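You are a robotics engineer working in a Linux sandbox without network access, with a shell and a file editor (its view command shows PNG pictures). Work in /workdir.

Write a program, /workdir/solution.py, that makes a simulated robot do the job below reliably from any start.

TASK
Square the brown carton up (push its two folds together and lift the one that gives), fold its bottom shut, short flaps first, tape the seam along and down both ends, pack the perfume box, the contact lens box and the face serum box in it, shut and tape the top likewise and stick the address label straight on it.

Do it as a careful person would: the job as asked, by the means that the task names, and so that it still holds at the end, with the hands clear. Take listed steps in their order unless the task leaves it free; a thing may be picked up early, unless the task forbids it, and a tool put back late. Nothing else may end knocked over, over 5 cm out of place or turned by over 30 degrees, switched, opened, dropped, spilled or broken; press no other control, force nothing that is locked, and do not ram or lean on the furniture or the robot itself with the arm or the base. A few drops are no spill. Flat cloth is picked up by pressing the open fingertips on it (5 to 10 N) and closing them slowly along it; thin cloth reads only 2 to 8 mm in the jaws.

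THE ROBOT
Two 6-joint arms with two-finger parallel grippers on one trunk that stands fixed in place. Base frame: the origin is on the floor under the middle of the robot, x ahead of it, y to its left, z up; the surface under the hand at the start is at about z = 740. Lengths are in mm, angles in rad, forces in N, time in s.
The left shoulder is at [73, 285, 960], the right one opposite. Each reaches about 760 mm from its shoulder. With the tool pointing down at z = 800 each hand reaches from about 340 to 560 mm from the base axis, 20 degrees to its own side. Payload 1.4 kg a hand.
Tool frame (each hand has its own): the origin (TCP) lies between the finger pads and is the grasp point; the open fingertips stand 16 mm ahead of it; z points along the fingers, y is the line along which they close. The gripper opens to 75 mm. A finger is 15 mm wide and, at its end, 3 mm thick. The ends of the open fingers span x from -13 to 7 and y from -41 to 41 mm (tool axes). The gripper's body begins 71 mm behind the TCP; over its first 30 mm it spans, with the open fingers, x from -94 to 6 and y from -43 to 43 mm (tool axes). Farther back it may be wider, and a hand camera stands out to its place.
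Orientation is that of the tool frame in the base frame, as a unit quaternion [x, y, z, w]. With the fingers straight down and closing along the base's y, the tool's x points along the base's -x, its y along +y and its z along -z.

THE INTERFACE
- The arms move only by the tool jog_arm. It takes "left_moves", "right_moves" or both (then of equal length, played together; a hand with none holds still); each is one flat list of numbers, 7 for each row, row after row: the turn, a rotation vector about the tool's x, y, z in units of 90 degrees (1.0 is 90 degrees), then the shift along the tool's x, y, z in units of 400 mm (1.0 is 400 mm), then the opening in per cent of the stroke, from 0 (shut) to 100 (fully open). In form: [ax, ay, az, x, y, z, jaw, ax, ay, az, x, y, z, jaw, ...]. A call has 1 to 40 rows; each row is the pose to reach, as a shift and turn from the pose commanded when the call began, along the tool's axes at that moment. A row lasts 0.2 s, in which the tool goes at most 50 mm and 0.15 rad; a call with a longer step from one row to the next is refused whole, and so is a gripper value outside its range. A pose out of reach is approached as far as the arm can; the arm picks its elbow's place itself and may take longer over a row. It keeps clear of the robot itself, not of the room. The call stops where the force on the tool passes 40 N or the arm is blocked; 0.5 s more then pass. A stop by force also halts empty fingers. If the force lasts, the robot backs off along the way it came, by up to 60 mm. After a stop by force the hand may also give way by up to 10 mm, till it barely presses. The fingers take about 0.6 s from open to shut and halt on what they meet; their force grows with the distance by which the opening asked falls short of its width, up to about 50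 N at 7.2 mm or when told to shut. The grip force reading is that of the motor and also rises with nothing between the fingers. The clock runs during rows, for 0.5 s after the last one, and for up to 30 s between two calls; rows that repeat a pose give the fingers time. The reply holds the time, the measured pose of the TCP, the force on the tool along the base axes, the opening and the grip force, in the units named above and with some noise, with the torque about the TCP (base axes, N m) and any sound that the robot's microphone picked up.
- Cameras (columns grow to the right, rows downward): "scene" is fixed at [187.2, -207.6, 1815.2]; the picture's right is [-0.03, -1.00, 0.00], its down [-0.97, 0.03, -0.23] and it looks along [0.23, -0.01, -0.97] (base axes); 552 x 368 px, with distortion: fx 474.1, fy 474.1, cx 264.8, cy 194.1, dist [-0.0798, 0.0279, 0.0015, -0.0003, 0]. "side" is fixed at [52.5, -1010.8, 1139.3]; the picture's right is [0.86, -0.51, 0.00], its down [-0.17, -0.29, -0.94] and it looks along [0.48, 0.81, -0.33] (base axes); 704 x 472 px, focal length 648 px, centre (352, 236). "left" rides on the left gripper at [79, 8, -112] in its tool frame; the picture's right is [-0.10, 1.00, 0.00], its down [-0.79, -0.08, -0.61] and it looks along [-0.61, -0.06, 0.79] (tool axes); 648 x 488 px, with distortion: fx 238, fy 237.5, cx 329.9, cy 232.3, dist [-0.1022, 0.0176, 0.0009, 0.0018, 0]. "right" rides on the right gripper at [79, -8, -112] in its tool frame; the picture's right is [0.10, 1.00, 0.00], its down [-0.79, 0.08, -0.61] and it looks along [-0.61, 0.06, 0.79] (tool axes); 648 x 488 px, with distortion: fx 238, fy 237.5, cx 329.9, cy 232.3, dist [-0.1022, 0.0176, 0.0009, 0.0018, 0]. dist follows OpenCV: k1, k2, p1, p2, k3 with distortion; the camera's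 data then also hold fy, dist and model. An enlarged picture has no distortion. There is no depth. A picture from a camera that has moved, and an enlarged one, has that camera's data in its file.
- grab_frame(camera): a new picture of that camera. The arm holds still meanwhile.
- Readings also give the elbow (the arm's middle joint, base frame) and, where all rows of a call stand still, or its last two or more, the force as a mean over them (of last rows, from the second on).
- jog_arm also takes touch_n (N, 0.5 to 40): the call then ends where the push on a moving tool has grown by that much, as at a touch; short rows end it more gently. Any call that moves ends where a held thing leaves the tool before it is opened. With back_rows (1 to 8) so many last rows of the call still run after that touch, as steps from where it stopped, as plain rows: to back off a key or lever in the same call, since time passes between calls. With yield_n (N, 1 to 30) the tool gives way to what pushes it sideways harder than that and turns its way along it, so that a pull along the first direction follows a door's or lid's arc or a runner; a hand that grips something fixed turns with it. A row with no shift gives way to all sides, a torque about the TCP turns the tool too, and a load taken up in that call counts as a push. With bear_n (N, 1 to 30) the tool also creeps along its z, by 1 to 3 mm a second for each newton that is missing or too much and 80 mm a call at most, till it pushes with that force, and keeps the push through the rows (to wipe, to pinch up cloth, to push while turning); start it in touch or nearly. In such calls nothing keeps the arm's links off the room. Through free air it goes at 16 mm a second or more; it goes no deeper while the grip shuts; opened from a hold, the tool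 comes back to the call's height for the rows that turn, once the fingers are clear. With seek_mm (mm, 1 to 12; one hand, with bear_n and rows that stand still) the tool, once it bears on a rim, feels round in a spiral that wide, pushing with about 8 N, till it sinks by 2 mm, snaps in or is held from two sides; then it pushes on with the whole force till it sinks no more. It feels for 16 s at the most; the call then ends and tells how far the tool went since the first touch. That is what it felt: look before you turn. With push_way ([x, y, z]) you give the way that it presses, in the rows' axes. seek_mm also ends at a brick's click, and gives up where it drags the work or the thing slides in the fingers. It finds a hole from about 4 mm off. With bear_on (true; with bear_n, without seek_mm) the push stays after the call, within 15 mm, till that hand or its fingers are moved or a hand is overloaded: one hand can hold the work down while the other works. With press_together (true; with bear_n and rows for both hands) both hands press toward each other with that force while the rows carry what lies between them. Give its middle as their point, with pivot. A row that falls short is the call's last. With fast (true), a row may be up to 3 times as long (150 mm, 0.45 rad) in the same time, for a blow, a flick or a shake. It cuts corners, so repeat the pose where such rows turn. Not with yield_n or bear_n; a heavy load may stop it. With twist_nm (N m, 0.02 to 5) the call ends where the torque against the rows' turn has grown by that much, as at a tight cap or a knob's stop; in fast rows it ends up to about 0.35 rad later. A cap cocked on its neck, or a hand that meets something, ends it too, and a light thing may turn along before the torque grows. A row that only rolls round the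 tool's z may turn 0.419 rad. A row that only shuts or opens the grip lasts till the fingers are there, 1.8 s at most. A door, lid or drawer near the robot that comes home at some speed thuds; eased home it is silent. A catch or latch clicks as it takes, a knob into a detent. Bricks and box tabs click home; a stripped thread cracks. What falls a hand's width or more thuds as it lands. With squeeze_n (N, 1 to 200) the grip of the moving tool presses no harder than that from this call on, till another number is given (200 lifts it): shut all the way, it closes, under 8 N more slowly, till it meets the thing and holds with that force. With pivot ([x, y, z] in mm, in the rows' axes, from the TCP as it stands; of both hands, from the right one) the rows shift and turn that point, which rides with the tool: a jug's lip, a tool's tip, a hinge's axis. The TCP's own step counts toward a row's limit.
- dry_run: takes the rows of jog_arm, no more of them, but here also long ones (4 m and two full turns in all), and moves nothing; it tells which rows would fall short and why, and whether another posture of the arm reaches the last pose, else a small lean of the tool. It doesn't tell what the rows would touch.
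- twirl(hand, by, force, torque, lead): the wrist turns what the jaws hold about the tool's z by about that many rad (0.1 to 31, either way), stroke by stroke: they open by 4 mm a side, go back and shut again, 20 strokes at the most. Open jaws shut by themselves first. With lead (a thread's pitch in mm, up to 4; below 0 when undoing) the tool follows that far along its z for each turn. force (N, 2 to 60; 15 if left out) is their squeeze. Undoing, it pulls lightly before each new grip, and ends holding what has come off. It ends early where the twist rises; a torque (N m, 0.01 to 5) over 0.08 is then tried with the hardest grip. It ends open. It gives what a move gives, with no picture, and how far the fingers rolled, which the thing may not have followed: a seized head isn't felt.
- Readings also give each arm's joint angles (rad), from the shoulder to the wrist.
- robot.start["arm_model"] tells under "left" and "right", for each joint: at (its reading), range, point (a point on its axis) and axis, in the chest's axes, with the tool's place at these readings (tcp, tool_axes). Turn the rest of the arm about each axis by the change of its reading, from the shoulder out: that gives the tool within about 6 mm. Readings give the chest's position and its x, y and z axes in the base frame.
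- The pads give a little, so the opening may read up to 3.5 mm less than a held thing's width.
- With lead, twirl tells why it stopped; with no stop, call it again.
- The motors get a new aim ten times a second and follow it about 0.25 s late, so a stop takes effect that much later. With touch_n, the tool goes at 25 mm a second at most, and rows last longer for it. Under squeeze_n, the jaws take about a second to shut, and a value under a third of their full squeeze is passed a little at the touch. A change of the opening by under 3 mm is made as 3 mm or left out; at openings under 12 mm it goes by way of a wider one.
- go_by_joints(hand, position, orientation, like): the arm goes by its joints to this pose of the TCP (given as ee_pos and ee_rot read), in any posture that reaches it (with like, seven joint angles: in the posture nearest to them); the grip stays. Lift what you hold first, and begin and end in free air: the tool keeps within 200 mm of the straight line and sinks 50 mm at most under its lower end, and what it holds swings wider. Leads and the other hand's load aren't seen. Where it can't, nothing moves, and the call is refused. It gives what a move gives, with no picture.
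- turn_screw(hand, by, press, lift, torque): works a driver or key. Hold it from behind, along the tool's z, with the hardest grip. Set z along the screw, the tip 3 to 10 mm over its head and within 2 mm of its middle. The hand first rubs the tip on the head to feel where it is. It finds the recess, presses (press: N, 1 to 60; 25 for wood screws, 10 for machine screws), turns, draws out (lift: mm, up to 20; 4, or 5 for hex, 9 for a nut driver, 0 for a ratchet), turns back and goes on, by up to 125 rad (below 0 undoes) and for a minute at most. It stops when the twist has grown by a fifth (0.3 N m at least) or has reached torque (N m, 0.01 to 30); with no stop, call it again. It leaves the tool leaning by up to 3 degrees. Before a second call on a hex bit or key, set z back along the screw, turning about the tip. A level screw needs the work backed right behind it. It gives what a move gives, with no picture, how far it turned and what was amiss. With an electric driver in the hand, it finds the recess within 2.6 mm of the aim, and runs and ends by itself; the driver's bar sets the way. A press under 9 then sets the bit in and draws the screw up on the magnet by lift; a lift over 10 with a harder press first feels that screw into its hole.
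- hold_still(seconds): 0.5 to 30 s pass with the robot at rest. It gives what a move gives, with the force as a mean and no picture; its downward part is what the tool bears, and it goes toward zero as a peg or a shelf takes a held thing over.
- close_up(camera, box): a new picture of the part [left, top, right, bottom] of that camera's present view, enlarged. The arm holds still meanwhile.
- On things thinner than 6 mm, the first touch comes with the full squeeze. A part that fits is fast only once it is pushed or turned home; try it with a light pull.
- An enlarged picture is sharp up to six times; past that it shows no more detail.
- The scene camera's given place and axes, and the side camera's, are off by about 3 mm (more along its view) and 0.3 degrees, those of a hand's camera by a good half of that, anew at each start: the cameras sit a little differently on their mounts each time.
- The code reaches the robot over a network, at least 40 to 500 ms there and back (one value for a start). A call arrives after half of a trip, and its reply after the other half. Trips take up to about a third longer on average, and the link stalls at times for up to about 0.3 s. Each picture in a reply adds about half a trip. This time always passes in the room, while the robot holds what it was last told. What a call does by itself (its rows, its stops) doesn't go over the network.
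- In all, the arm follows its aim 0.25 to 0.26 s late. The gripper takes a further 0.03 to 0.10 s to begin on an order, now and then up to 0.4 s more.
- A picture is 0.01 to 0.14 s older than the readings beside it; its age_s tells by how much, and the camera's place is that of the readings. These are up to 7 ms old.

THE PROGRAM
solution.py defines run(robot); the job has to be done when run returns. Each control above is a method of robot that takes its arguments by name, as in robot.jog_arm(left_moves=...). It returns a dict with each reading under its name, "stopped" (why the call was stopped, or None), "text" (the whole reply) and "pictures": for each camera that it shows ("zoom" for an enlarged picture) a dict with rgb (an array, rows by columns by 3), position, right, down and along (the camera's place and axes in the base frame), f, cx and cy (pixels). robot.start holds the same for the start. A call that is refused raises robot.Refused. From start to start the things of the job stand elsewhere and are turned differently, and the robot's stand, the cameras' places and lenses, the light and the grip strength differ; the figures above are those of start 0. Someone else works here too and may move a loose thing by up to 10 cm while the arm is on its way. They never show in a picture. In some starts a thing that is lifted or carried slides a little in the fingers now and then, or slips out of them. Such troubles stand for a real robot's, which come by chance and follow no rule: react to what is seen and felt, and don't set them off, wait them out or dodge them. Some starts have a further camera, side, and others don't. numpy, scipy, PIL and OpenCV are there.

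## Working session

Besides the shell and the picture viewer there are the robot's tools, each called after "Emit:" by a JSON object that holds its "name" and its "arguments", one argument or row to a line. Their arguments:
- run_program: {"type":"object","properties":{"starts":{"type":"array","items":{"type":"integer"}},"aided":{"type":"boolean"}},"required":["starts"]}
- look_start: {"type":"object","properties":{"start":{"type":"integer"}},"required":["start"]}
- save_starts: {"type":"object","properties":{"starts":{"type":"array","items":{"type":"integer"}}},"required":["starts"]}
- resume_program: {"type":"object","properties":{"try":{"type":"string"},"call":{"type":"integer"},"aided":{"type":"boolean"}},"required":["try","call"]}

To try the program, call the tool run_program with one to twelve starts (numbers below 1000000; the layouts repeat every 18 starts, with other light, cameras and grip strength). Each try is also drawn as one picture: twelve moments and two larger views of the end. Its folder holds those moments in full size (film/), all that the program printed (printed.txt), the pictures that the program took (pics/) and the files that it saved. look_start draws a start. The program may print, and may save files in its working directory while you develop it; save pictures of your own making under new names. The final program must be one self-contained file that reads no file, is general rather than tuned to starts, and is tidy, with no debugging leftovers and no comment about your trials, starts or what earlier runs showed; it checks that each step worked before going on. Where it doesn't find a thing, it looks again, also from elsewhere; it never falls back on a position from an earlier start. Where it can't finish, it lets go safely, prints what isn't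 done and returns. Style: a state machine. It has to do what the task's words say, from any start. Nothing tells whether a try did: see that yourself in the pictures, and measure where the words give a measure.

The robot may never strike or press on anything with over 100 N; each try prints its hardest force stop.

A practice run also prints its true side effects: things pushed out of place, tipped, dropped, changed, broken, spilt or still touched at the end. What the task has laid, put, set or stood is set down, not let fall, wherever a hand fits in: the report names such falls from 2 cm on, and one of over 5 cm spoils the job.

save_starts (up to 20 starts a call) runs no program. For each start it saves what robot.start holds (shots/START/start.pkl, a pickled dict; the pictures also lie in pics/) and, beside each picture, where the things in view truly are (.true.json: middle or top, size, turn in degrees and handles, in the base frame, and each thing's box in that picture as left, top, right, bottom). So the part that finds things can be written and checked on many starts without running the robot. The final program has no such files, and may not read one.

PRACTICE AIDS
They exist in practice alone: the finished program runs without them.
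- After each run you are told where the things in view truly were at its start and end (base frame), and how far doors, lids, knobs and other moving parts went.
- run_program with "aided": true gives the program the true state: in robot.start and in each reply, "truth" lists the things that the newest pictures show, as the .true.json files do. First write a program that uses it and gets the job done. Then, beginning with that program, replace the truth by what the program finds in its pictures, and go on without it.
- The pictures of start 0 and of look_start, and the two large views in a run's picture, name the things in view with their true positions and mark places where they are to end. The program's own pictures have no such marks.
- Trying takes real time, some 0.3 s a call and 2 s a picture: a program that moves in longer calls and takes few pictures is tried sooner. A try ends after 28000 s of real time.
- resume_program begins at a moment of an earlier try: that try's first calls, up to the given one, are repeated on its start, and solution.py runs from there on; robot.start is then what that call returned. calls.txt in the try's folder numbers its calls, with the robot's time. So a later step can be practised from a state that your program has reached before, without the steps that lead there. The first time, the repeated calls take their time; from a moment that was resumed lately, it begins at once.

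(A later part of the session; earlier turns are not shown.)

Emit:
{"name": "run_program", "arguments": {
  "starts": [36,38,40,42,45,47,62,66,67,68,69,70],
  "aided": true
}}

```text
start 36: the program ran to its end; ended at 540 s after 330 calls; force stops 0; side effects: none; picture: runs/085_start36/film.png
truly, at the start (base frame, mm): brown carton middle [452.0, -280.0, 742.0], turned -75.0 degrees; perfume box middle [316.0, 31.0, 758.0], turned -53.0 degrees; brown carton inside top [409.0, -292.0, 818.0], turned -75.0 degrees; contact lens box middle [225.0, -164.0, 753.0], turned 95.0 degrees; face serum box middle [253.0, 154.0, 757.0], turned -68.0 degrees; address label middle [507.0, -85.0, 815.0], turned -71.0 degrees; brown carton left bottom flap middle [362.0, -273.0, 748.0], turned to 0.0 degrees (shut 90.0, open 0.0); brown carton front bottom flap middle [366.0, -303.0, 742.0], turned to 0.1 degrees (shut 90.0, open 0.0); brown carton left wall middle [444.0, -251.0, 748.0], turned to 2.0 degrees (shut 90.0, open 0.0); brown carton back bottom flap middle [405.0, -448.0, 751.0], turned to 0.0 degrees (shut 90.0, open 0.0); label feeder middle [539.0, -74.0, 777.0], turned -71.0 degrees; brown carton left top flap middle [526.0, -229.0, 748.0], turned to 0.0 degrees (shut 90.0, open 0.0); brown carton right bottom flap middle [417.0, -476.0, 744.0], turned to -0.0 degrees (shut 90.0, open 0.0); brown carton front top flap middle [538.0, -257.0, 742.0], turned to 0.0 degrees (shut 90.0, open 0.0); brown carton back wall middle [491.0, -425.0, 751.0], turned to 178.0 degrees (shut 90.0, open 0.0); brown carton back top flap middle [577.0, -402.0, 751.0], turned to -0.1 degrees (shut 90.0, open 0.0)
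truly, at the end (base frame, mm): brown carton middle [271.0, -134.0, 866.0], turned -97.0 degrees; perfume box middle [325.0, 251.0, 758.0], turned 1.0 degrees; brown carton inside top [347.0, -144.0, 911.0], turned -97.0 degrees; contact lens box middle [378.0, 158.0, 753.0], turned 1.0 degrees; face serum box middle [253.0, 154.0, 757.0], turned -68.0 degrees; address label middle [507.0, -85.0, 815.0], turned -71.0 degrees; red tape gun middle [424.0, -647.0, 769.0], turned 19.0 degrees; folded pyjama top middle [370.0, 847.0, 771.0], turned -89.0 degrees; folded pyjama top middle [361.0, 850.0, 750.0], turned -91.0 degrees; brown carton right bottom flap middle [334.0, -252.0, 951.0], turned to 0.0 degrees (shut 90.0, open 0.0); brown carton right wall middle [334.0, -252.0, 866.0], turned to 88.0 degrees (shut 90.0, open 0.0); brown carton right top flap middle [334.0, -252.0, 782.0], turned to 0.0 degrees (shut 90.0, open 0.0)
truly, parts that move: brown carton left bottom flap turns from 90 (shut) to 0 (open) degrees: 0 at the start, 0 to 0 on the way, -0 at the end; brown carton front bottom flap turns from 90 (shut) to 0 (open) degrees: 0.1 at the start, -2 to 0.6 on the way, -1.1 at the end; brown carton left wall turns from 90 (shut) to 0 (open) degrees: 2 at the start, 2 to 135 on the way, 88 at the end; brown carton back bottom flap turns from 90 (shut) to 0 (open) degrees: 0 at the start, -12 to 0.3 on the way, 0.3 at the end; brown carton left top flap turns from 90 (shut) to 0 (open) degrees: 0 at the start, 0 to 0.1 on the way, 0.1 at the end; brown carton right bottom flap turns from 90 (shut) to 0 (open) degrees: -0 at the start, -0 to -0 on the way, 0 at the end; brown carton front top flap turns from 90 (shut) to 0 (open) degrees: 0 at the start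, 0 to 6.1 on the way, 1.3 at the end; brown carton back wall turns from 90 (shut) to 0 (open) degrees: 178 at the start, 45 to 178 on the way, 92 at the end
fold_shorts: the left hand didn't get hold of the flap
fold_shorts: the left hand didn't get hold of the flap
fold_shorts: the left hand didn't get hold of the flap
fold_shorts: the left hand didn't get hold of the flap
fold_shorts: the left hand didn't get hold of the flap
fold_shorts: I didn't manage to fold the right short flap of the bottom

start 38: the program ran to its end; ended at 1569 s after 938 calls; force stops 0; side effects: none; picture: runs/085_start38/film.png
truly, at the start (base frame, mm): brown carton middle [487.0, -170.0, 742.0], turned -74.0 degrees; perfume box middle [297.0, -29.0, 758.0], turned -116.0 degrees; brown carton inside top [445.0, -182.0, 818.0], turned -74.0 degrees; contact lens box middle [491.0, 220.0, 753.0], turned -151.0 degrees; face serum box middle [327.0, 208.0, 757.0], turned 24.0 degrees; address label middle [548.0, 67.0, 815.0], turned -116.0 degrees; brown carton left bottom flap middle [397.0, -164.0, 748.0], turned to 0.0 degrees (shut 90.0, open 0.0); brown carton front bottom flap middle [402.0, -194.0, 742.0], turned to 0.0 degrees (shut 90.0, open 0.0); brown carton left wall middle [479.0, -141.0, 748.0], turned to 2.0 degrees (shut 90.0, open 0.0); label feeder middle [578.0, 53.0, 777.0], turned -116.0 degrees; brown carton back bottom flap middle [444.0, -339.0, 751.0], turned to 0.0 degrees (shut 90.0, open 0.0); brown carton left top flap middle [561.0, -117.0, 748.0], turned to 0.0 degrees (shut 90.0, open 0.0); brown carton front top flap middle [573.0, -145.0, 742.0], turned to 0.0 degrees (shut 90.0, open 0.0); brown carton right bottom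 flap middle [456.0, -366.0, 744.0], turned to -0.0 degrees (shut 90.0, open 0.0); brown carton back wall middle [529.0, -314.0, 751.0], turned to 178.0 degrees (shut 90.0, open 0.0); brown carton right wall middle [537.0, -343.0, 744.0], turned to 2.0 degrees (shut 90.0, open 0.0)
truly, at the end (base frame, mm): brown carton middle [419.0, -63.0, 792.0], turned -53.0 degrees; perfume box middle [374.0, -120.0, 764.0], turned -53.0 degrees; brown carton inside top [358.0, -110.0, 748.0], turned -53.0 degrees; contact lens box middle [325.0, -150.0, 760.0], turned -54.0 degrees; face serum box middle [415.0, -90.0, 763.0], turned 128.0 degrees; address label middle [334.0, -133.0, 845.0], turned -141.0 degrees; red tape gun middle [462.0, -542.0, 769.0], turned -7.0 degrees
truly, parts that move: brown carton left bottom flap turns from 90 (shut) to 0 (open) degrees: 0 at the start, 0 to 141.1 on the way, 89.7 at the end; brown carton front bottom flap turns from 90 (shut) to 0 (open) degrees: 0 at the start, -24.9 to 90.3 on the way, 90 at the end; brown carton left wall turns from 90 (shut) to 0 (open) degrees: 2 at the start, 2 to 135 on the way, 88.8 at the end; brown carton back bottom flap turns from 90 (shut) to 0 (open) degrees: 0 at the start, -26.9 to 90.3 on the way, 90 at the end; brown carton left top flap turns from 90 (shut) to 0 (open) degrees: 0 at the start, -1.4 to 141.2 on the way, 89.9 at the end; brown carton front top flap turns from 90 (shut) to 0 (open) degrees: 0 at the start, -27.9 to 90.3 on the way, 90.2 at the end; brown carton right bottom flap turns from 90 (shut) to 0 (open) degrees: -0 at the start, -0 to 146.8 on the way, 89.7 at the end; brown carton back wall turns from 90 (shut) to 0 (open) degrees: 178 at the start, 45 to 178 on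 the way, 91.2 at the end
tape: the carton has been moved

start 40: the program ran to its end; ended at 1594 s after 921 calls; force stops 1, the hardest at 51 N; side effects: none; picture: runs/085_start40/film.png
truly, at the start (base frame, mm): brown carton middle [400.0, -65.0, 742.0], turned -90.0 degrees; perfume box middle [291.0, 92.0, 758.0], turned -92.0 degrees; brown carton inside top [355.0, -65.0, 818.0], turned -90.0 degrees; contact lens box middle [376.0, 371.0, 753.0], turned 158.0 degrees; face serum box middle [350.0, 230.0, 757.0], turned 111.0 degrees; address label middle [498.0, 150.0, 815.0], turned -90.0 degrees; brown carton front bottom flap middle [311.0, -65.0, 742.0], turned to 0.0 degrees (shut 90.0, open 0.0); brown carton left bottom flap middle [315.0, -35.0, 748.0], turned to 0.0 degrees (shut 90.0, open 0.0); brown carton left wall middle [400.0, -35.0, 748.0], turned to 2.0 degrees (shut 90.0, open 0.0); brown carton back bottom flap middle [311.0, -215.0, 751.0], turned to 0.0 degrees (shut 90.0, open 0.0); brown carton back wall middle [400.0, -215.0, 751.0], turned to 178.0 degrees (shut 90.0, open 0.0); brown carton right bottom flap middle [315.0, -245.0, 744.0], turned to -0.0 degrees (shut 90.0, open 0.0); label feeder middle [531.0, 150.0, 777.0], turned -90.0 degrees; brown carton right wall middle [400.0, -245.0, 744.0], turned to 2.0 degrees (shut 90.0, open 0.0); brown carton left top flap middle [485.0, -35.0, 748.0], turned to 0.0 degrees (shut 90.0, open 0.0); brown carton front top flap middle [489.0, -65.0, 742.0], turned to 0.0 degrees (shut 90.0, open 0.0)
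truly, at the end (base frame, mm): brown carton middle [454.0, -79.0, 792.0], turned -103.0 degrees; perfume box middle [386.0, -69.0, 791.0], turned -99.0 degrees; brown carton inside top [380.0, -61.0, 748.0], turned -103.0 degrees; contact lens box middle [370.0, -64.0, 760.0], turned -103.0 degrees; face serum box middle [430.0, -75.0, 764.0], turned -97.0 degrees; address label middle [498.0, 150.0, 815.0], turned -90.0 degrees; red tape gun middle [431.0, -476.0, 769.0], turned 29.0 degrees
truly, parts that move: brown carton front bottom flap turns from 90 (shut) to 0 (open) degrees: 0 at the start, -24.7 to 90.3 on the way, 89.9 at the end; brown carton left bottom flap turns from 90 (shut) to 0 (open) degrees: 0 at the start, -0.1 to 139.3 on the way, 89.7 at the end; brown carton left wall turns from 90 (shut) to 0 (open) degrees: 2 at the start, 2 to 135 on the way, 88.3 at the end; brown carton back bottom flap turns from 90 (shut) to 0 (open) degrees: 0 at the start, -17.4 to 90.3 on the way, 89.9 at the end; brown carton back wall turns from 90 (shut) to 0 (open) degrees: 178 at the start, 45 to 178 on the way, 91.7 at the end; brown carton right bottom flap turns from 90 (shut) to 0 (open) degrees: -0 at the start, -0 to 146.3 on the way, 89.7 at the end; brown carton right wall turns from 90 (shut) to 0 (open) degrees: 2 at the start, 2 to 135 on the way, 88.3 at the end; brown carton left top flap turns from 90 (shut) to 0 (open) degrees: 0 at the start, -1.5 to 0.1 on the way, -1.3 at the end
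clear_table: the perfume box isn't where it was
square: neither fold gave
pack: stopped in row 9 (left hand): the force on the tool passed its limit at 51 N (the readings are from after the stop)
pack: the carton has been moved
fold_shorts: the right short flap has jammed
fold_shorts: the right short flap has jammed
fold_shorts: the right short flap has jammed
fold_shorts: the right short flap has jammed
fold_shorts: the right short flap has jammed
fold_shorts: I didn't manage to fold the right short flap of the top

start 42: the program ran to its end; ended at 1964 s after 987 calls; force stops 0; side effects: none; picture: runs/085_start42/film.png
truly, at the start (base frame, mm): brown carton middle [343.0, -190.0, 742.0], turned -95.0 degrees; perfume box middle [325.0, 132.0, 758.0], turned -164.0 degrees; brown carton inside top [299.0, -186.0, 818.0], turned -95.0 degrees; contact lens box middle [422.0, 24.0, 753.0], turned 85.0 degrees; face serum box middle [423.0, 293.0, 757.0], turned -72.0 degrees; address label middle [528.0, 90.0, 815.0], turned -81.0 degrees; brown carton left wall middle [346.0, -160.0, 748.0], turned to 2.0 degrees (shut 90.0, open 0.0); brown carton left bottom flap middle [261.0, -153.0, 748.0], turned to 0.0 degrees (shut 90.0, open 0.0); brown carton front bottom flap middle [255.0, -182.0, 742.0], turned to 0.0 degrees (shut 90.0, open 0.0); brown carton left top flap middle [430.0, -168.0, 748.0], turned to 0.0 degrees (shut 90.0, open 0.0); brown carton front top flap middle [432.0, -198.0, 742.0], turned to 0.0 degrees (shut 90.0, open 0.0); brown carton back wall middle [330.0, -340.0, 751.0], turned to 178.0 degrees (shut 90.0, open 0.0); brown carton back bottom flap middle [241.0, -332.0, 751.0], turned to 0.0 degrees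 (shut 90.0, open 0.0); brown carton back top flap middle [418.0, -348.0, 751.0], turned to 0.0 degrees (shut 90.0, open 0.0); brown carton right wall middle [327.0, -370.0, 744.0], turned to 2.0 degrees (shut 90.0, open 0.0); brown carton right bottom flap middle [242.0, -362.0, 744.0], turned to -0.0 degrees (shut 90.0, open 0.0)
truly, at the end (base frame, mm): brown carton middle [449.0, -218.0, 792.0], turned -61.0 degrees; perfume box middle [399.0, -260.0, 765.0], turned -58.0 degrees; brown carton inside top [382.0, -255.0, 748.0], turned -61.0 degrees; contact lens box middle [345.0, -287.0, 760.0], turned -61.0 degrees; face serum box middle [438.0, -241.0, 763.0], turned 120.0 degrees; address label middle [361.0, -275.0, 845.0], turned -150.0 degrees; red tape gun middle [433.0, -576.0, 769.0], turned 21.0 degrees; brown carton back wall middle [316.0, -294.0, 792.0], turned to 90.8 degrees (shut 90.0, open 0.0); brown carton back top flap middle [349.0, -275.0, 843.0], turned to 90.2 degrees (shut 90.0, open 0.0); brown carton right top flap middle [415.0, -316.0, 839.0], turned to 89.9 degrees (shut 90.0, open 0.0); brown carton right wall middle [434.0, -349.0, 792.0], turned to 89.2 degrees (shut 90.0, open 0.0); brown carton back bottom flap middle [349.0, -275.0, 742.0], turned to 90.0 degrees (shut 90.0, open 0.0); brown carton right bottom flap middle [415.0, -316.0, 745.0], turned to 89.7 degrees (shut 90.0, open 0.0)
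truly, parts that move: brown carton left wall turns from 90 (shut) to 0 (open) degrees: 2 at the start, 2 to 132.3 on the way, 89.2 at the end; brown carton left bottom flap turns from 90 (shut) to 0 (open) degrees: 0 at the start, 0 to 136.1 on the way, 89.7 at the end; brown carton front bottom flap turns from 90 (shut) to 0 (open) degrees: 0 at the start, -24 to 90.3 on the way, 90 at the end; brown carton left top flap turns from 90 (shut) to 0 (open) degrees: 0 at the start, -1.9 to 136.1 on the way, 89.9 at the end; brown carton front top flap turns from 90 (shut) to 0 (open) degrees: 0 at the start, -61.4 to 90.3 on the way, 90.2 at the end; brown carton back wall turns from 90 (shut) to 0 (open) degrees: 178 at the start, 47.7 to 178 on the way, 90.8 at the end; brown carton back bottom flap turns from 90 (shut) to 0 (open) degrees: 0 at the start, -13.3 to 90.3 on the way, 90 at the end; brown carton back top flap turns from 90 (shut) to 0 (open) degrees: 0 at the start, -21.9 to 90.3 on the way, 90.2 at the end
pack: the perfume box isn't where it was
fold_shorts: the right short flap has jammed
fold_shorts: the right short flap has jammed
fold_shorts: the right short flap has jammed

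start 45: the program ran to its end; ended at 2087 s after 1208 calls; force stops 0; side effects: none; picture: runs/085_start45/film.png
truly, at the start (base frame, mm): brown carton middle [379.0, -207.0, 742.0], turned -80.0 degrees; perfume box middle [392.0, 32.0, 758.0], turned -9.0 degrees; brown carton inside top [335.0, -214.0, 818.0], turned -80.0 degrees; contact lens box middle [308.0, 148.0, 753.0], turned 18.0 degrees; face serum box middle [498.0, 141.0, 757.0], turned -77.0 degrees; address label middle [508.0, -18.0, 815.0], turned -83.0 degrees; brown carton left bottom flap middle [290.0, -192.0, 748.0], turned to 0.0 degrees (shut 90.0, open 0.0); brown carton front bottom flap middle [292.0, -222.0, 742.0], turned to 0.0 degrees (shut 90.0, open 0.0); brown carton left wall middle [374.0, -177.0, 748.0], turned to 2.0 degrees (shut 90.0, open 0.0); brown carton back bottom flap middle [317.0, -370.0, 751.0], turned to 0.0 degrees (shut 90.0, open 0.0); brown carton back wall middle [405.0, -354.0, 751.0], turned to 178.0 degrees (shut 90.0, open 0.0); brown carton left top flap middle [458.0, -162.0, 748.0], turned to 0.0 degrees (shut 90.0, open 0.0); brown carton front top flap middle [467.0, -191.0, 742.0], turned to 0.0 degrees (shut 90.0, open 0.0); brown carton right bottom flap middle [327.0, -398.0, 744.0], turned to -0.0 degrees (shut 90.0, open 0.0); brown carton right wall middle [410.0, -384.0, 744.0], turned to 2.0 degrees (shut 90.0, open 0.0); brown carton back top flap middle [493.0, -339.0, 751.0], turned to 0.0 degrees (shut 90.0, open 0.0)
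truly, at the end (base frame, mm): brown carton middle [461.0, -244.0, 792.0], turned -85.0 degrees; perfume box middle [391.0, -257.0, 765.0], turned 95.0 degrees; brown carton inside top [384.0, -251.0, 748.0], turned -85.0 degrees; contact lens box middle [337.0, -263.0, 760.0], turned 89.0 degrees; face serum box middle [442.0, -251.0, 764.0], turned -85.0 degrees; address label middle [346.0, -267.0, 845.0], turned -175.0 degrees; brown carton right wall middle [394.0, -358.0, 792.0], turned to 89.3 degrees (shut 90.0, open 0.0); brown carton right top flap middle [390.0, -320.0, 839.0], turned to 90.5 degrees (shut 90.0, open 0.0); red tape gun middle [484.0, -601.0, 769.0], turned -8.0 degrees; brown carton back top flap middle [346.0, -256.0, 843.0], turned to 90.2 degrees (shut 90.0, open 0.0); brown carton back wall middle [308.0, -260.0, 792.0], turned to 90.7 degrees (shut 90.0, open 0.0); brown carton right bottom flap middle [390.0, -320.0, 745.0], turned to 89.7 degrees (shut 90.0, open 0.0); brown carton back bottom flap middle [346.0, -256.0, 742.0], turned to 90.0 degrees (shut 90.0, open 0.0); folded pyjama top middle [420.0, 897.0, 771.0], turned -89.0 degrees; brown carton front top flap middle [423.0, -247.0, 843.0], turned to 90.2 degrees (shut 90.0, open 0.0)
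truly, parts that move: brown carton left bottom flap turns from 90 (shut) to 0 (open) degrees: 0 at the start, 0 to 138.5 on the way, 89.7 at the end; brown carton front bottom flap turns from 90 (shut) to 0 (open) degrees: 0 at the start, -22.1 to 90.3 on the way, 90 at the end; brown carton left wall turns from 90 (shut) to 0 (open) degrees: 2 at the start, 2 to 135 on the way, 89.3 at the end; brown carton back bottom flap turns from 90 (shut) to 0 (open) degrees: 0 at the start, -31 to 90.3 on the way, 90 at the end; brown carton back wall turns from 90 (shut) to 0 (open) degrees: 178 at the start, 45 to 178 on the way, 90.7 at the end; brown carton left top flap turns from 90 (shut) to 0 (open) degrees: 0 at the start, 0 to 137.7 on the way, 89.9 at the end; brown carton front top flap turns from 90 (shut) to 0 (open) degrees: 0 at the start, -14.6 to 90.3 on the way, 90.2 at the end; brown carton right bottom flap turns from 90 (shut) to 0 (open) degrees: -0 at the start, -0 to 145.3 on the way, 89.7 at the end
clear_table: the perfume box isn't where it was
tape: the carton didn't get to its place
pack: stopped in row 6 (left hand): the held thing left the tool
The tape on the top isn't whole; I lay another strip.

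start 47: the program ran to its end; ended at 1381 s after 756 calls; force stops 0; side effects: none; picture: runs/085_start47/film.png
truly, at the start (base frame, mm): brown carton middle [440.0, -175.0, 742.0], turned -86.0 degrees; perfume box middle [399.0, 2.0, 758.0], turned -91.0 degrees; brown carton inside top [396.0, -178.0, 818.0], turned -86.0 degrees; contact lens box middle [464.0, 203.0, 753.0], turned -175.0 degrees; face serum box middle [294.0, 295.0, 757.0], turned 16.0 degrees; address label middle [498.0, 100.0, 815.0], turned -90.0 degrees; brown carton left bottom flap middle [354.0, -151.0, 748.0], turned to 0.0 degrees (shut 90.0, open 0.0); brown carton front bottom flap middle [352.0, -181.0, 742.0], turned to 0.0 degrees (shut 90.0, open 0.0); brown carton left wall middle [438.0, -145.0, 748.0], turned to 2.0 degrees (shut 90.0, open 0.0); brown carton back bottom flap middle [363.0, -331.0, 751.0], turned to 0.0 degrees (shut 90.0, open 0.0); brown carton left top flap middle [523.0, -138.0, 748.0], turned to 0.0 degrees (shut 90.0, open 0.0); brown carton front top flap middle [529.0, -168.0, 742.0], turned to 0.0 degrees (shut 90.0, open 0.0); brown carton back wall middle [451.0, -324.0, 751.0], turned to 178.0 degrees (shut 90.0, open 0.0); brown carton right bottom flap middle [369.0, -360.0, 744.0], turned to -0.0 degrees (shut 90.0, open 0.0); brown carton right wall middle [454.0, -354.0, 744.0], turned to 2.0 degrees (shut 90.0, open 0.0); brown carton back top flap middle [540.0, -318.0, 751.0], turned to 0.0 degrees (shut 90.0, open 0.0)
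truly, at the end (base frame, mm): brown carton middle [421.0, -149.0, 792.0], turned -119.0 degrees; perfume box middle [327.0, 170.0, 758.0], turned -149.0 degrees; brown carton inside top [354.0, -112.0, 748.0], turned -119.0 degrees; contact lens box middle [464.0, 203.0, 753.0], turned -175.0 degrees; face serum box middle [397.0, -140.0, 764.0], turned 66.0 degrees; address label middle [498.0, 100.0, 815.0], turned -90.0 degrees; red tape gun middle [426.0, -538.0, 769.0], turned 18.0 degrees; brown carton right top flap middle [302.0, -206.0, 877.0], turned to 1.3 degrees (shut 90.0, open 0.0)
truly, parts that move: brown carton left bottom flap turns from 90 (shut) to 0 (open) degrees: 0 at the start, 0 to 137.4 on the way, 89.9 at the end; brown carton front bottom flap turns from 90 (shut) to 0 (open) degrees: 0 at the start, -23.3 to 90.3 on the way, 90.2 at the end; brown carton left wall turns from 90 (shut) to 0 (open) degrees: 2 at the start, 2 to 135 on the way, 88.8 at the end; brown carton back bottom flap turns from 90 (shut) to 0 (open) degrees: 0 at the start, -29.9 to 90.3 on the way, 90.2 at the end; brown carton left top flap turns from 90 (shut) to 0 (open) degrees: 0 at the start, -1.4 to 0 on the way, -1.4 at the end; brown carton front top flap turns from 90 (shut) to 0 (open) degrees: 0 at the start, -1 to 5.5 on the way, 0.8 at the end; brown carton back wall turns from 90 (shut) to 0 (open) degrees: 178 at the start, 45 to 178 on the way, 91.2 at the end; brown carton right bottom flap turns from 90 (shut) to 0 (open) degrees: -0 at the start, -0 to 145 on the way, 89.9 at the end
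square: neither fold gave
pack: the contact lens box isn't where it was
pack: the contact lens box isn't where it was
pack: the contact lens box isn't where it was
pack: the contact lens box isn't where it was
pack: the contact lens box isn't where it was
pack: I didn't manage to pack the contact lens box

start 62: the program ran to its end; ended at 684 s after 439 calls; force stops 0; side effects: none; picture: runs/085_start62/film.png
truly, at the start (base frame, mm): brown carton middle [340.0, -108.0, 742.0], turned -79.0 degrees; perfume box middle [357.0, 194.0, 758.0], turned 119.0 degrees; brown carton inside top [296.0, -117.0, 818.0], turned -79.0 degrees; contact lens box middle [272.0, 184.0, 753.0], turned 95.0 degrees; face serum box middle [526.0, 264.0, 757.0], turned -100.0 degrees; address label middle [535.0, 101.0, 815.0], turned -118.0 degrees; brown carton left bottom flap middle [251.0, -96.0, 748.0], turned to 0.0 degrees (shut 90.0, open 0.0); brown carton front bottom flap middle [253.0, -126.0, 742.0], turned to 0.0 degrees (shut 90.0, open 0.0); brown carton left wall middle [334.0, -79.0, 748.0], turned to 2.0 degrees (shut 90.0, open 0.0); brown carton left top flap middle [417.0, -62.0, 748.0], turned to 0.0 degrees (shut 90.0, open 0.0); brown carton back bottom flap middle [283.0, -273.0, 751.0], turned to 0.0 degrees (shut 90.0, open 0.0); brown carton front top flap middle [427.0, -91.0, 742.0], turned to 0.0 degrees (shut 90.0, open 0.0); brown carton back wall middle [370.0, -255.0, 751.0], turned to 178.0 degrees (shut 90.0, open 0.0); brown carton right bottom flap middle [293.0, -302.0, 744.0], turned to -0.0 degrees (shut 90.0, open 0.0); brown carton right wall middle [376.0, -285.0, 744.0], turned to 2.0 degrees (shut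 90.0, open 0.0); brown carton back top flap middle [457.0, -238.0, 751.0], turned to 0.0 degrees (shut 90.0, open 0.0)
truly, at the end (base frame, mm): brown carton middle [300.0, -184.0, 866.0], turned -51.0 degrees; perfume box middle [357.0, 194.0, 758.0], turned 119.0 degrees; brown carton inside top [360.0, -136.0, 911.0], turned -51.0 degrees; contact lens box middle [272.0, 184.0, 753.0], turned 95.0 degrees; face serum box middle [526.0, 264.0, 757.0], turned -100.0 degrees; address label middle [535.0, 101.0, 815.0], turned -118.0 degrees
truly, parts that move: brown carton left bottom flap turns from 90 (shut) to 0 (open) degrees: 0 at the start, 0 to 134.9 on the way, 90 at the end; brown carton front bottom flap turns from 90 (shut) to 0 (open) degrees: 0 at the start, -26 to 90.3 on the way, 90.2 at the end; brown carton left wall turns from 90 (shut) to 0 (open) degrees: 2 at the start, 2 to 129.9 on the way, 88.6 at the end; brown carton left top flap turns from 90 (shut) to 0 (open) degrees: 0 at the start, 0 to 0.2 on the way, 0.1 at the end; brown carton back bottom flap turns from 90 (shut) to 0 (open) degrees: 0 at the start, -13.9 to 90.3 on the way, 90.3 at the end; brown carton front top flap turns from 90 (shut) to 0 (open) degrees: 0 at the start, -0.3 to 6.6 on the way, 0.7 at the end; brown carton back wall turns from 90 (shut) to 0 (open) degrees: 178 at the start, 50.1 to 178 on the way, 91.4 at the end; brown carton right bottom flap turns from 90 (shut) to 0 (open) degrees: -0 at the start, -0 to 143.9 on the way, 90 at the end
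tape: stopped in row 24 (right hand): the held thing left the tool
tape: no room to move the tape gun
tape: no room to move the tape gun
tape: no room to move the tape gun
tape: no room to move the tape gun
tape: no room to move the tape gun
tape: I didn't manage to tape the bottom

start 66: the program ran to its end; ended at 160 s after 145 calls; force stops 0; side effects: none; picture: runs/085_start66/film.png
truly, at the start (base frame, mm): brown carton middle [500.0, -165.0, 742.0], turned -90.0 degrees; perfume box middle [496.0, 4.0, 758.0], turned 176.0 degrees; brown carton inside top [455.0, -165.0, 818.0], turned -90.0 degrees; contact lens box middle [351.0, 127.0, 753.0], turned -99.0 degrees; face serum box middle [523.0, 157.0, 757.0], turned -99.0 degrees; address label middle [598.0, 50.0, 815.0], turned -90.0 degrees; brown carton left bottom flap middle [415.0, -135.0, 748.0], turned to 0.0 degrees (shut 90.0, open 0.0); brown carton front bottom flap middle [411.0, -165.0, 742.0], turned to 0.0 degrees (shut 90.0, open 0.0); brown carton back bottom flap middle [411.0, -315.0, 751.0], turned to 0.0 degrees (shut 90.0, open 0.0); brown carton left wall middle [500.0, -135.0, 748.0], turned to 2.0 degrees (shut 90.0, open 0.0); brown carton right bottom flap middle [415.0, -345.0, 744.0], turned to -0.0 degrees (shut 90.0, open 0.0); brown carton back wall middle [500.0, -315.0, 751.0], turned to 178.0 degrees (shut 90.0, open 0.0); brown carton right wall middle [500.0, -345.0, 744.0], turned to 2.0 degrees (shut 90.0, open 0.0); brown carton left top flap middle [585.0, -135.0, 748.0], turned to 0.0 degrees (shut 90.0, open 0.0); brown carton front top flap middle [589.0, -165.0, 742.0], turned to 0.0 degrees (shut 90.0, open 0.0); brown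 carton back top flap middle [589.0, -315.0, 751.0], turned to 0.0 degrees (shut 90.0, open 0.0)
truly, at the end (base frame, mm): perfume box middle [496.0, 4.0, 758.0], turned 176.0 degrees; brown carton inside top [455.0, -165.0, 818.0], turned -90.0 degrees; contact lens box middle [388.0, 210.0, 753.0], turned -179.0 degrees; face serum box middle [523.0, 157.0, 757.0], turned -99.0 degrees; address label middle [598.0, 50.0, 815.0], turned -90.0 degrees; brown carton right bottom flap middle [415.0, -345.0, 744.0], turned to -0.0 degrees (shut 90.0, open 0.0); red tape gun middle [524.0, -576.0, 769.0], turned 10.0 degrees; brown carton back bottom flap middle [411.0, -315.0, 751.0], turned to 0.0 degrees (shut 90.0, open 0.0)
truly, parts that move: brown carton left bottom flap turns from 90 (shut) to 0 (open) degrees: 0 at the start, 0 to 0 on the way, 0 at the end; brown carton front bottom flap turns from 90 (shut) to 0 (open) degrees: 0 at the start, 0 to 0 on the way, 0 at the end; brown carton back bottom flap turns from 90 (shut) to 0 (open) degrees: 0 at the start, 0 to 0 on the way, 0 at the end; brown carton left wall turns from 90 (shut) to 0 (open) degrees: 2 at the start, 2 to 2 on the way, 2 at the end; brown carton right bottom flap turns from 90 (shut) to 0 (open) degrees: -0 at the start, -0 to -0 on the way, -0 at the end; brown carton back wall turns from 90 (shut) to 0 (open) degrees: 178 at the start, 178 to 178 on the way, 178 at the end; brown carton right wall turns from 90 (shut) to 0 (open) degrees: 2 at the start, 2 to 2 on the way, 2 at the end; brown carton left top flap turns from 90 (shut) to 0 (open) degrees: 0 at the start, 0 to 0 on the way, 0 at the end
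clear_table: no room to move the perfume box
clear_table: no room to move the perfume box
clear_table: no room to move the perfume box
clear_table: no room to move the perfume box
clear_table: no room to move the perfume box
clear_table: I didn't manage to move the perfume box aside

start 67: the program ran to its end; ended at 2882 s after 1533 calls; force stops 0; side effects: none; picture: runs/085_start67/film.png
truly, at the start (base frame, mm): brown carton middle [391.0, -84.0, 742.0], turned -94.0 degrees; perfume box middle [283.0, 91.0, 758.0], turned 157.0 degrees; brown carton inside top [347.0, -81.0, 818.0], turned -94.0 degrees; contact lens box middle [262.0, 260.0, 753.0], turned -52.0 degrees; face serum box middle [423.0, 329.0, 757.0], turned -43.0 degrees; address label middle [500.0, 161.0, 815.0], turned -72.0 degrees; brown carton left bottom flap middle [308.0, -48.0, 748.0], turned to 0.0 degrees (shut 90.0, open 0.0); brown carton front bottom flap middle [302.0, -78.0, 742.0], turned to 0.0 degrees (shut 90.0, open 0.0); brown carton left wall middle [393.0, -54.0, 748.0], turned to 2.0 degrees (shut 90.0, open 0.0); brown carton back bottom flap middle [292.0, -228.0, 751.0], turned to 0.0 degrees (shut 90.0, open 0.0); brown carton right bottom flap middle [294.0, -258.0, 744.0], turned to -0.0 degrees (shut 90.0, open 0.0); brown carton back wall middle [381.0, -234.0, 751.0], turned to 178.0 degrees (shut 90.0, open 0.0); label feeder middle [532.0, 171.0, 777.0], turned -72.0 degrees; brown carton left top flap middle [478.0, -60.0, 748.0], turned to 0.0 degrees (shut 90.0, open 0.0); brown carton front top flap middle [480.0, -90.0, 742.0], turned to 0.0 degrees (shut 90.0, open 0.0); brown carton back top flap middle [469.0, -240.0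, 751.0], turned to 0.0 degrees (shut 90.0, open 0.0)
truly, at the end (base frame, mm): brown carton middle [417.0, -95.0, 792.0], turned -51.0 degrees; perfume box middle [367.0, -145.0, 765.0], turned 127.0 degrees; brown carton inside top [358.0, -143.0, 748.0], turned -51.0 degrees; contact lens box middle [321.0, -181.0, 760.0], turned -51.0 degrees; face serum box middle [405.0, -110.0, 764.0], turned 129.0 degrees; address label middle [500.0, 161.0, 815.0], turned -72.0 degrees; red tape gun middle [416.0, -480.0, 769.0], turned 34.0 degrees
truly, parts that move: brown carton left bottom flap turns from 90 (shut) to 0 (open) degrees: 0 at the start, 0 to 139 on the way, 89.7 at the end; brown carton front bottom flap turns from 90 (shut) to 0 (open) degrees: 0 at the start, -23.3 to 90.3 on the way, 90 at the end; brown carton left wall turns from 90 (shut) to 0 (open) degrees: 2 at the start, 2 to 135 on the way, 88.9 at the end; brown carton back bottom flap turns from 90 (shut) to 0 (open) degrees: 0 at the start, -14 to 90.3 on the way, 90 at the end; brown carton right bottom flap turns from 90 (shut) to 0 (open) degrees: -0 at the start, -0 to 142.5 on the way, 89.7 at the end; brown carton back wall turns from 90 (shut) to 0 (open) degrees: 178 at the start, 45 to 178 on the way, 91.1 at the end; brown carton left top flap turns from 90 (shut) to 0 (open) degrees: 0 at the start, 0 to 139.2 on the way, 90 at the end; brown carton front top flap turns from 90 (shut) to 0 (open) degrees: 0 at the start, -33.1 to 90.3 on the way, 90.3 at the end
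The tape on the bottom isn't whole; I lay another strip.
pack: the contact lens box isn't where it was
fold_shorts: the right short flap has jammed
The tape on the top isn't whole; I lay another strip.
The tape on the top isn't whole; I lay another strip.
The tape on the top isn't whole; I lay another strip.
The tape on the top isn't whole; I lay another strip.
The tape on the top isn't whole; I lay another strip.
The tape on the top isn't whole; I lay another strip.
tape: I didn't manage to tape the top

start 68: the program ran to its end; ended at 1667 s after 1022 calls; force stops 0; side effects: none; picture: runs/085_start68/film.png
truly, at the start (base frame, mm): brown carton middle [468.0, -109.0, 742.0], turned -93.0 degrees; perfume box middle [389.0, 73.0, 758.0], turned -172.0 degrees; brown carton inside top [423.0, -107.0, 818.0], turned -93.0 degrees; contact lens box middle [380.0, 244.0, 753.0], turned -25.0 degrees; face serum box middle [264.0, 29.0, 757.0], turned -47.0 degrees; address label middle [506.0, 112.0, 815.0], turned -71.0 degrees; brown carton back bottom flap middle [371.0, -254.0, 751.0], turned to 0.0 degrees (shut 90.0, open 0.0); brown carton front bottom flap middle [379.0, -104.0, 742.0], turned to 0.0 degrees (shut 90.0, open 0.0); brown carton left bottom flap middle [385.0, -74.0, 748.0], turned to 0.0 degrees (shut 90.0, open 0.0); brown carton right bottom flap middle [373.0, -284.0, 744.0], turned to -0.0 degrees (shut 90.0, open 0.0); brown carton back wall middle [460.0, -259.0, 751.0], turned to 178.0 degrees (shut 90.0, open 0.0); brown carton left wall middle [470.0, -79.0, 748.0], turned to 2.0 degrees (shut 90.0, open 0.0); label feeder middle [537.0, 123.0, 777.0], turned -71.0 degrees; brown carton back top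 flap middle [548.0, -263.0, 751.0], turned to 0.0 degrees (shut 90.0, open 0.0); brown carton front top flap middle [557.0, -114.0, 742.0], turned to 0.0 degrees (shut 90.0, open 0.0); brown carton left top flap middle [554.0, -83.0, 748.0], turned to 0.0 degrees (shut 90.0, open 0.0)
truly, at the end (base frame, mm): brown carton middle [467.0, -135.0, 792.0], turned -76.0 degrees; perfume box middle [402.0, -163.0, 765.0], turned -74.0 degrees; brown carton inside top [393.0, -154.0, 748.0], turned -76.0 degrees; contact lens box middle [344.0, -179.0, 760.0], turned 104.0 degrees; face serum box middle [451.0, -154.0, 763.0], turned 105.0 degrees; address label middle [362.0, -170.0, 845.0], turned -166.0 degrees; red tape gun middle [460.0, -512.0, 769.0], turned 12.0 degrees
truly, parts that move: brown carton back bottom flap turns from 90 (shut) to 0 (open) degrees: 0 at the start, -23.9 to 90.3 on the way, 90 at the end; brown carton front bottom flap turns from 90 (shut) to 0 (open) degrees: 0 at the start, -23.5 to 90.3 on the way, 90 at the end; brown carton left bottom flap turns from 90 (shut) to 0 (open) degrees: 0 at the start, 0 to 138.3 on the way, 89.7 at the end; brown carton right bottom flap turns from 90 (shut) to 0 (open) degrees: -0 at the start, -0 to 146.7 on the way, 89.7 at the end; brown carton back wall turns from 90 (shut) to 0 (open) degrees: 178 at the start, 45 to 178 on the way, 90.4 at the end; brown carton left wall turns from 90 (shut) to 0 (open) degrees: 2 at the start, 2 to 135 on the way, 89.6 at the end; brown carton back top flap turns from 90 (shut) to 0 (open) degrees: 0 at the start, -21.8 to 90.3 on the way, 90.2 at the end; brown carton front top flap turns from 90 (shut) to 0 (open) degrees: 0 at the start, -40.5 to 90.3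 on the way, 90.2 at the end
pack: the face serum box isn't where it was
pack: no room to move the contact lens box
fold_shorts: the right short flap has jammed

start 69: the program ran to its end; ended at 695 s after 345 calls; force stops 0; side effects: lp gun is still touched; picture: runs/085_start69/film.png
truly, at the start (base frame, mm): brown carton middle [387.0, -120.0, 742.0], turned -83.0 degrees; perfume box middle [371.0, 71.0, 758.0], turned -76.0 degrees; brown carton inside top [342.0, -126.0, 818.0], turned -83.0 degrees; contact lens box middle [436.0, 280.0, 753.0], turned -6.0 degrees; face serum box middle [272.0, 127.0, 757.0], turned -149.0 degrees; address label middle [519.0, 78.0, 815.0], turned -68.0 degrees; brown carton left bottom flap middle [299.0, -100.0, 748.0], turned to 0.0 degrees (shut 90.0, open 0.0); brown carton front bottom flap middle [299.0, -131.0, 742.0], turned to 0.0 degrees (shut 90.0, open 0.0); brown carton left wall middle [383.0, -90.0, 748.0], turned to 2.0 degrees (shut 90.0, open 0.0); brown carton left top flap middle [467.0, -80.0, 748.0], turned to 0.0 degrees (shut 90.0, open 0.0); brown carton back bottom flap middle [316.0, -280.0, 751.0], turned to 0.0 degrees (shut 90.0, open 0.0); brown carton front top flap middle [475.0, -110.0, 742.0], turned to 0.0 degrees (shut 90.0, open 0.0); brown carton back wall middle [405.0, -269.0, 751.0], turned to 178.0 degrees (shut 90.0, open 0.0); label feeder middle [550.0, 91.0, 777.0], turned -68.0 degrees; brown carton right bottom flap middle [324.0, -309.0, 744.0], turned to -0.0 degrees (shut 90.0, open 0.0); brown carton right wall middle [408.0, -299.0, 744.0], turned to 2.0 degrees (shut 90.0, open 0.0)
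truly, at the end (base frame, mm): brown carton middle [308.0, -187.0, 866.0], turned -53.0 degrees; perfume box middle [287.0, 301.0, 758.0], turned 0.0 degrees; brown carton inside top [369.0, -140.0, 911.0], turned -53.0 degrees; contact lens box middle [436.0, 280.0, 753.0], turned -6.0 degrees; face serum box middle [334.0, 213.0, 757.0], turned 180.0 degrees; address label middle [519.0, 78.0, 815.0], turned -68.0 degrees; red tape gun middle [389.0, -528.0, 927.0], turned 25.0 degrees; brown carton right wall middle [434.0, -225.0, 866.0], turned to 89.6 degrees (shut 90.0, open 0.0); brown carton right bottom flap middle [411.0, -195.0, 915.0], turned to 88.0 degrees (shut 90.0, open 0.0); brown carton right top flap middle [434.0, -225.0, 782.0], turned to 0.0 degrees (shut 90.0, open 0.0); brown carton front bottom flap middle [328.0, -171.0, 945.0], turned to 43.2 degrees (shut 90.0, open 0.0); brown carton front top flap middle [308.0, -187.0, 778.0], turned to -0.2 degrees (shut 90.0, open 0.0)
truly, parts that move: brown carton left bottom flap turns from 90 (shut) to 0 (open) degrees: 0 at the start, 0 to 138.3 on the way, 86.6 at the end; brown carton front bottom flap turns from 90 (shut) to 0 (open) degrees: 0 at the start, -25.6 to 76.6 on the way, 43.2 at the end; brown carton left wall turns from 90 (shut) to 0 (open) degrees: 2 at the start, 2 to 135 on the way, 89.6 at the end; brown carton left top flap turns from 90 (shut) to 0 (open) degrees: 0 at the start, 0 to 0 on the way, 0 at the end; brown carton back bottom flap turns from 90 (shut) to 0 (open) degrees: 0 at the start, -19 to 76.2 on the way, 44 at the end; brown carton front top flap turns from 90 (shut) to 0 (open) degrees: 0 at the start, -0.5 to 5.6 on the way, -0.2 at the end; brown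 carton back wall turns from 90 (shut) to 0 (open) degrees: 178 at the start, 45 to 178 on the way, 90.4 at the end; brown carton right bottom flap turns from 90 (shut) to 0 (open) degrees: -0 at the start, -0 to 145.8 on the way, 88 at the end
tape: the right hand can't reach that far

start 70: the program ran to its end; ended at 1605 s after 874 calls; force stops 0; side effects: none; picture: runs/085_start70/film.png
truly, at the start (base frame, mm): brown carton middle [394.0, -113.0, 742.0], turned -83.0 degrees; perfume box middle [370.0, 84.0, 758.0], turned 8.0 degrees; brown carton inside top [350.0, -119.0, 818.0], turned -83.0 degrees; contact lens box middle [348.0, 194.0, 753.0], turned -10.0 degrees; face serum box middle [486.0, 309.0, 757.0], turned -114.0 degrees; address label middle [542.0, 134.0, 815.0], turned -70.0 degrees; brown carton left bottom flap middle [306.0, -94.0, 748.0], turned to 0.0 degrees (shut 90.0, open 0.0); brown carton front bottom flap middle [306.0, -124.0, 742.0], turned to 0.0 degrees (shut 90.0, open 0.0); brown carton left wall middle [390.0, -83.0, 748.0], turned to 2.0 degrees (shut 90.0, open 0.0); brown carton back bottom flap middle [324.0, -273.0, 751.0], turned to 0.0 degrees (shut 90.0, open 0.0); brown carton left top flap middle [475.0, -73.0, 748.0], turned to 0.0 degrees (shut 90.0, open 0.0); brown carton front top flap middle [482.0, -102.0, 742.0], turned to 0.0 degrees (shut 90.0, open 0.0); brown carton back wall middle [412.0, -262.0, 751.0], turned to 178.0 degrees (shut 90.0, open 0.0); brown carton right bottom flap middle [332.0, -302.0, 744.0], turned to -0.0 degrees (shut 90.0, open 0.0); brown carton right wall middle [416.0, -292.0, 744.0], turned to 2.0 degrees (shut 90.0, open 0.0); brown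 carton back top flap middle [500.0, -251.0, 751.0], turned to 0.0 degrees (shut 90.0, open 0.0)
truly, at the end (base frame, mm): brown carton middle [424.0, -91.0, 792.0], turned -53.0 degrees; perfume box middle [378.0, -140.0, 765.0], turned 129.0 degrees; brown carton inside top [363.0, -138.0, 748.0], turned -53.0 degrees; contact lens box middle [330.0, -180.0, 760.0], turned 128.0 degrees; face serum box middle [416.0, -112.0, 764.0], turned 128.0 degrees; address label middle [338.0, -165.0, 845.0], turned -143.0 degrees; red tape gun middle [464.0, -452.0, 769.0], turned 30.0 degrees
truly, parts that move: brown carton left bottom flap turns from 90 (shut) to 0 (open) degrees: 0 at the start, 0 to 139.7 on the way, 89.7 at the end; brown carton front bottom flap turns from 90 (shut) to 0 (open) degrees: 0 at the start, -24.7 to 90.3 on the way, 90 at the end; brown carton left wall turns from 90 (shut) to 0 (open) degrees: 2 at the start, 2 to 135 on the way, 88.7 at the end; brown carton back bottom flap turns from 90 (shut) to 0 (open) degrees: 0 at the start, -21.4 to 90.3 on the way, 90 at the end; brown carton left top flap turns from 90 (shut) to 0 (open) degrees: 0 at the start, -1.5 to 141.4 on the way, 89.9 at the end; brown carton front top flap turns from 90 (shut) to 0 (open) degrees: 0 at the start, -25.5 to 90.3 on the way, 90.2 at the end; brown carton back wall turns from 90 (shut) to 0 (open) degrees: 178 at the start, 45 to 178 on the way, 91.3 at the end; brown carton right bottom flap turns from 90 (shut) to 0 (open) degrees: -0 at the start, -0 to 145.3 on the way, 89.7 at the end
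pack: no room to move the contact lens box
```

```bash
cd /workdir
L(){ grep -v "true " runs/085_start$1/log.txt | cut -c1-${4:-130} | grep -m1 -B$2 -A$3 "$5"; echo; }; echo 36; L 36 7 3 130 "^!!"; echo 47; L 47 5 0 130 "^!! pack"; grep "  . good contact" runs/085_start47/log.txt | tail -4; echo 66; L 66 6 0 130 "^!!"; echo 69; L 69 8 6 200 "^!!"; echo 62; L 62 8 4 200 "^!!"
```

```text
36
stand_up n=211 t=354 cpu=47
  . place 360 -140 S yaw -8 skew 88 [-1 -2  2  3] 7
  . by flap left [ 0 35 40  1] 10
  . carried [-0.6  2.7 -3. ]
  . down [-0.   1.9 -2.1] [ 3.2 -4.5  1.1]
  . seen 357 -145 S yaw -7 skew 89 [-35   4   2  -3] 0.81
  . pinch left 0.0 [ 1.2 -0.4 -0.3]
!! fold_shorts the left hand didn't get hold of the flap ['fold_shorts', '__enter__', 'holding', 'pinch'] 229
  . TROUBLE fold_shorts the left hand didn't get hold of the flap
  . seen 357 -145 S yaw -7 skew 89 [-36   4   2  -3] 0.82
fold_shorts n=244 t=410 cpu=56

47
  . place 390 -80 U yaw -22 skew 90 [ 3  0 -1  0] -2.5
  . aside contact lens box left [10  0  1  0] [330. 260.] 2.0
  . good contact lens box [-4.6  3.2] [48. 22. 13.] 0.48
  . good contact lens box [-1.9 -0.6] [48. 22. 13.] 0.46
  . good contact lens box [1.5 5.3] [48. 22. 13.] 0.25
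!! pack the contact lens box isn't where it was ['put_aside', 'take', 'pick'] 631

  . good contact lens box [-2.4  2.8] [48. 22. 13.] 0.33
  . good contact lens box [-4.5  3.4] [48. 22. 13.] 0.48
  . good contact lens box [-2.1 -0.8] [48. 22. 13.] 0.46
  . good contact lens box [1.5 3.8] [48. 22. 13.] 0.23
66
  . gripped 43.4
clear_table n=72 t=108 cpu=8
  . aside perfume box left [10  0  1  0] [495. 260.] -7.8
  . aside perfume box right [10  0  1  0] [495. 260.] -9.8
  . aside perfume box left [10  0  1  9] [495. 260.] -7.8
  . aside perfume box right [10  0  1  9] [495. 260.] -9.8
!! clear_table no room to move the perfume box ['put_aside'] 73

69
  . carry [1] 14.0 [-3.5 -3.1  1.4] [-1.5  4.9  0.2]
  . carry [2, 3] 14.0 [-1.5 -7.1  8. ] [-2.4  4.6 -0.2]
  . carry range(4, 5) 14.0 [-2.3 -6.   7.5] [-2.2  6.   2.3]
  . carry [-1] 0 [ 0.2 -0.3  0.7] [0.5 1.7 0.4]
  . carry [-1] 0 [-0.4 -0.  -0.2] [1.4 1.4 1.6]
  . seen 365 -139 S yaw 38 skew 88 [42 87 44 87] 0.97
  . gun [ 400.  -515.2] 0.83
  . gun [ 399.3 -515.4] 0.61
!! tape the right hand can't reach that far ['take_gun', 'move', 'follow', 'play'] 338
  . TROUBLE tape the right hand can't reach that far
!! let_go no room for the right hand there ['return_gun', 'put_gun', 'travel', 'route'] 341
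!! let_go no room for the right hand there ['return_gun', 'put_gun', 'travel', 'route'] 342
!! let_go no room for the right hand there ['return_gun', 'put_gun', 'travel', 'route'] 343
END 693.3 taping the bottom, packing the face serum box, packing the contact lens box, packing the perfume box, taping the top, the label, putting the tape gun back

62
  .rip
  .rip
   TEXT[330] right hand out of reach, approached as far as the arm can: row 5 (row 5: the arm would meet the robot's body; short by 4.0 mm and 0.017 rad)
  .rip
  .rip
  .rip
  .snap
   TEXT[349] stopped in row 24 (right hand): the held thing left the tool; the commanded pose is now the measured one
!! tape stopped in row 24 (right hand): the held thing left the tool ['return_gun', 'put_gun', 'travel', 'follow', 'play'] 349
  . TROUBLE tape stopped in row 24 (right hand): the held thing left the tool
  . seen 355 -132 S yaw 38 skew 88 [90 90 90 90] 0.89
tape n=364 t=616 cpu=41
  . place 365 -140 S yaw 38 skew 88 [55 90 55 90] 4.2
```

```bash
cd /workdir; ls runs/085_start{36,62,67,40}/v*.png | grep -v _see | sed 's/runs.085_start//' | tr '\n' ' '; python3 -c "
import cv2,numpy as np,glob
fs=[sorted(glob.glob('runs/085_start36/v*_see.png'))[2],*sorted(glob.glob('runs/085_start36/v*_trouble.png'))[:2],*sorted(glob.glob('runs/085_start62/v*_trouble.png'))[:2],sorted(glob.glob('runs/085_start62/v*_end.png'))[0]]
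ims=[cv2.resize(cv2.imread(f),(440,330)) for f in fs];print(fs)
cv2.imwrite('/tmp/a.png',np.vstack([np.hstack(ims[:3]),np.hstack(ims[3:])]))"; grep "  . tape\|  . grip \[" runs/085_start67/log.txt | tr '\n' '|'
```

```text
36/v004_trouble.png 36/v005_trouble.png 36/v007_trouble.png 36/v008_trouble.png 36/v013_end.png 36/v014_end.png 40/v001_trouble.png 40/v002_trouble.png 40/v003_trouble.png 40/v004_trouble.png 40/v013_tail.png 40/v014_tail.png 40/v026_end.png 40/v027_end.png 62/v009_trouble.png 62/v010_trouble.png 62/v013_trouble.png 62/v014_trouble.png 62/v020_end.png 62/v021_end.png 67/v009_tail.png 67/v010_tail.png 67/v012_tail.png 67/v013_tail.png 67/v016_trouble.png 67/v017_trouble.png 67/v020_trouble.png 67/v021_trouble.png 67/v030_tail.png 67/v031_tail.png 67/v034_tail.png 67/v035_tail.png 67/v037_tail.png 67/v038_tail.png 67/v040_tail.png 67/v041_tail.png 67/v043_tail.png 67/v044_tail.png 67/v046_tail.png 67/v047_tail.png 67/v048_end.png 67/v049_end.png ['runs/085_start36/v003_see.png', 'runs/085_start36/v004_trouble.png', 'runs/085_start36/v005_trouble.png', 'runs/085_start62/v009_trouble.png', 'runs/085_start62/v010_trouble.png', 'runs/085_start62/v020_end.png']
  . grip [ 0.   0.7  0.   1.2 -1.2  1.8]|  . tape 0.4 1.0 0.98|  . grip [ 0.   0.6  0.  -0.7 -1.7  2.9]|  . tape 0.6 1.0 0.96|  . grip [ 0.   0.5  0.   0.1 -1.3  0.9]|  . tape 0.1 1.0 1.0|  . grip [ 0.   0.8  0.  -1.3 -1.1  2. ]|  . tape 0.2 1.0 1.0|  . grip [ 0.   0.8  0.   0.7 -1.3  0.9]|  . tape 0.2 1.0 1.0|  . grip [ 0.   0.6  0.  -0.5 -1.3  3.2]|  . tape 0.2 1.0 1.0|  . grip [ 0.   0.7  0.   1.1 -1.4  1.8]|  . tape 0.2 1.0 1.0|  . grip [ 0.   0.6  0.   0.8 -1.1  1.8]|  . tape 0.2 1.0 1.0|
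```

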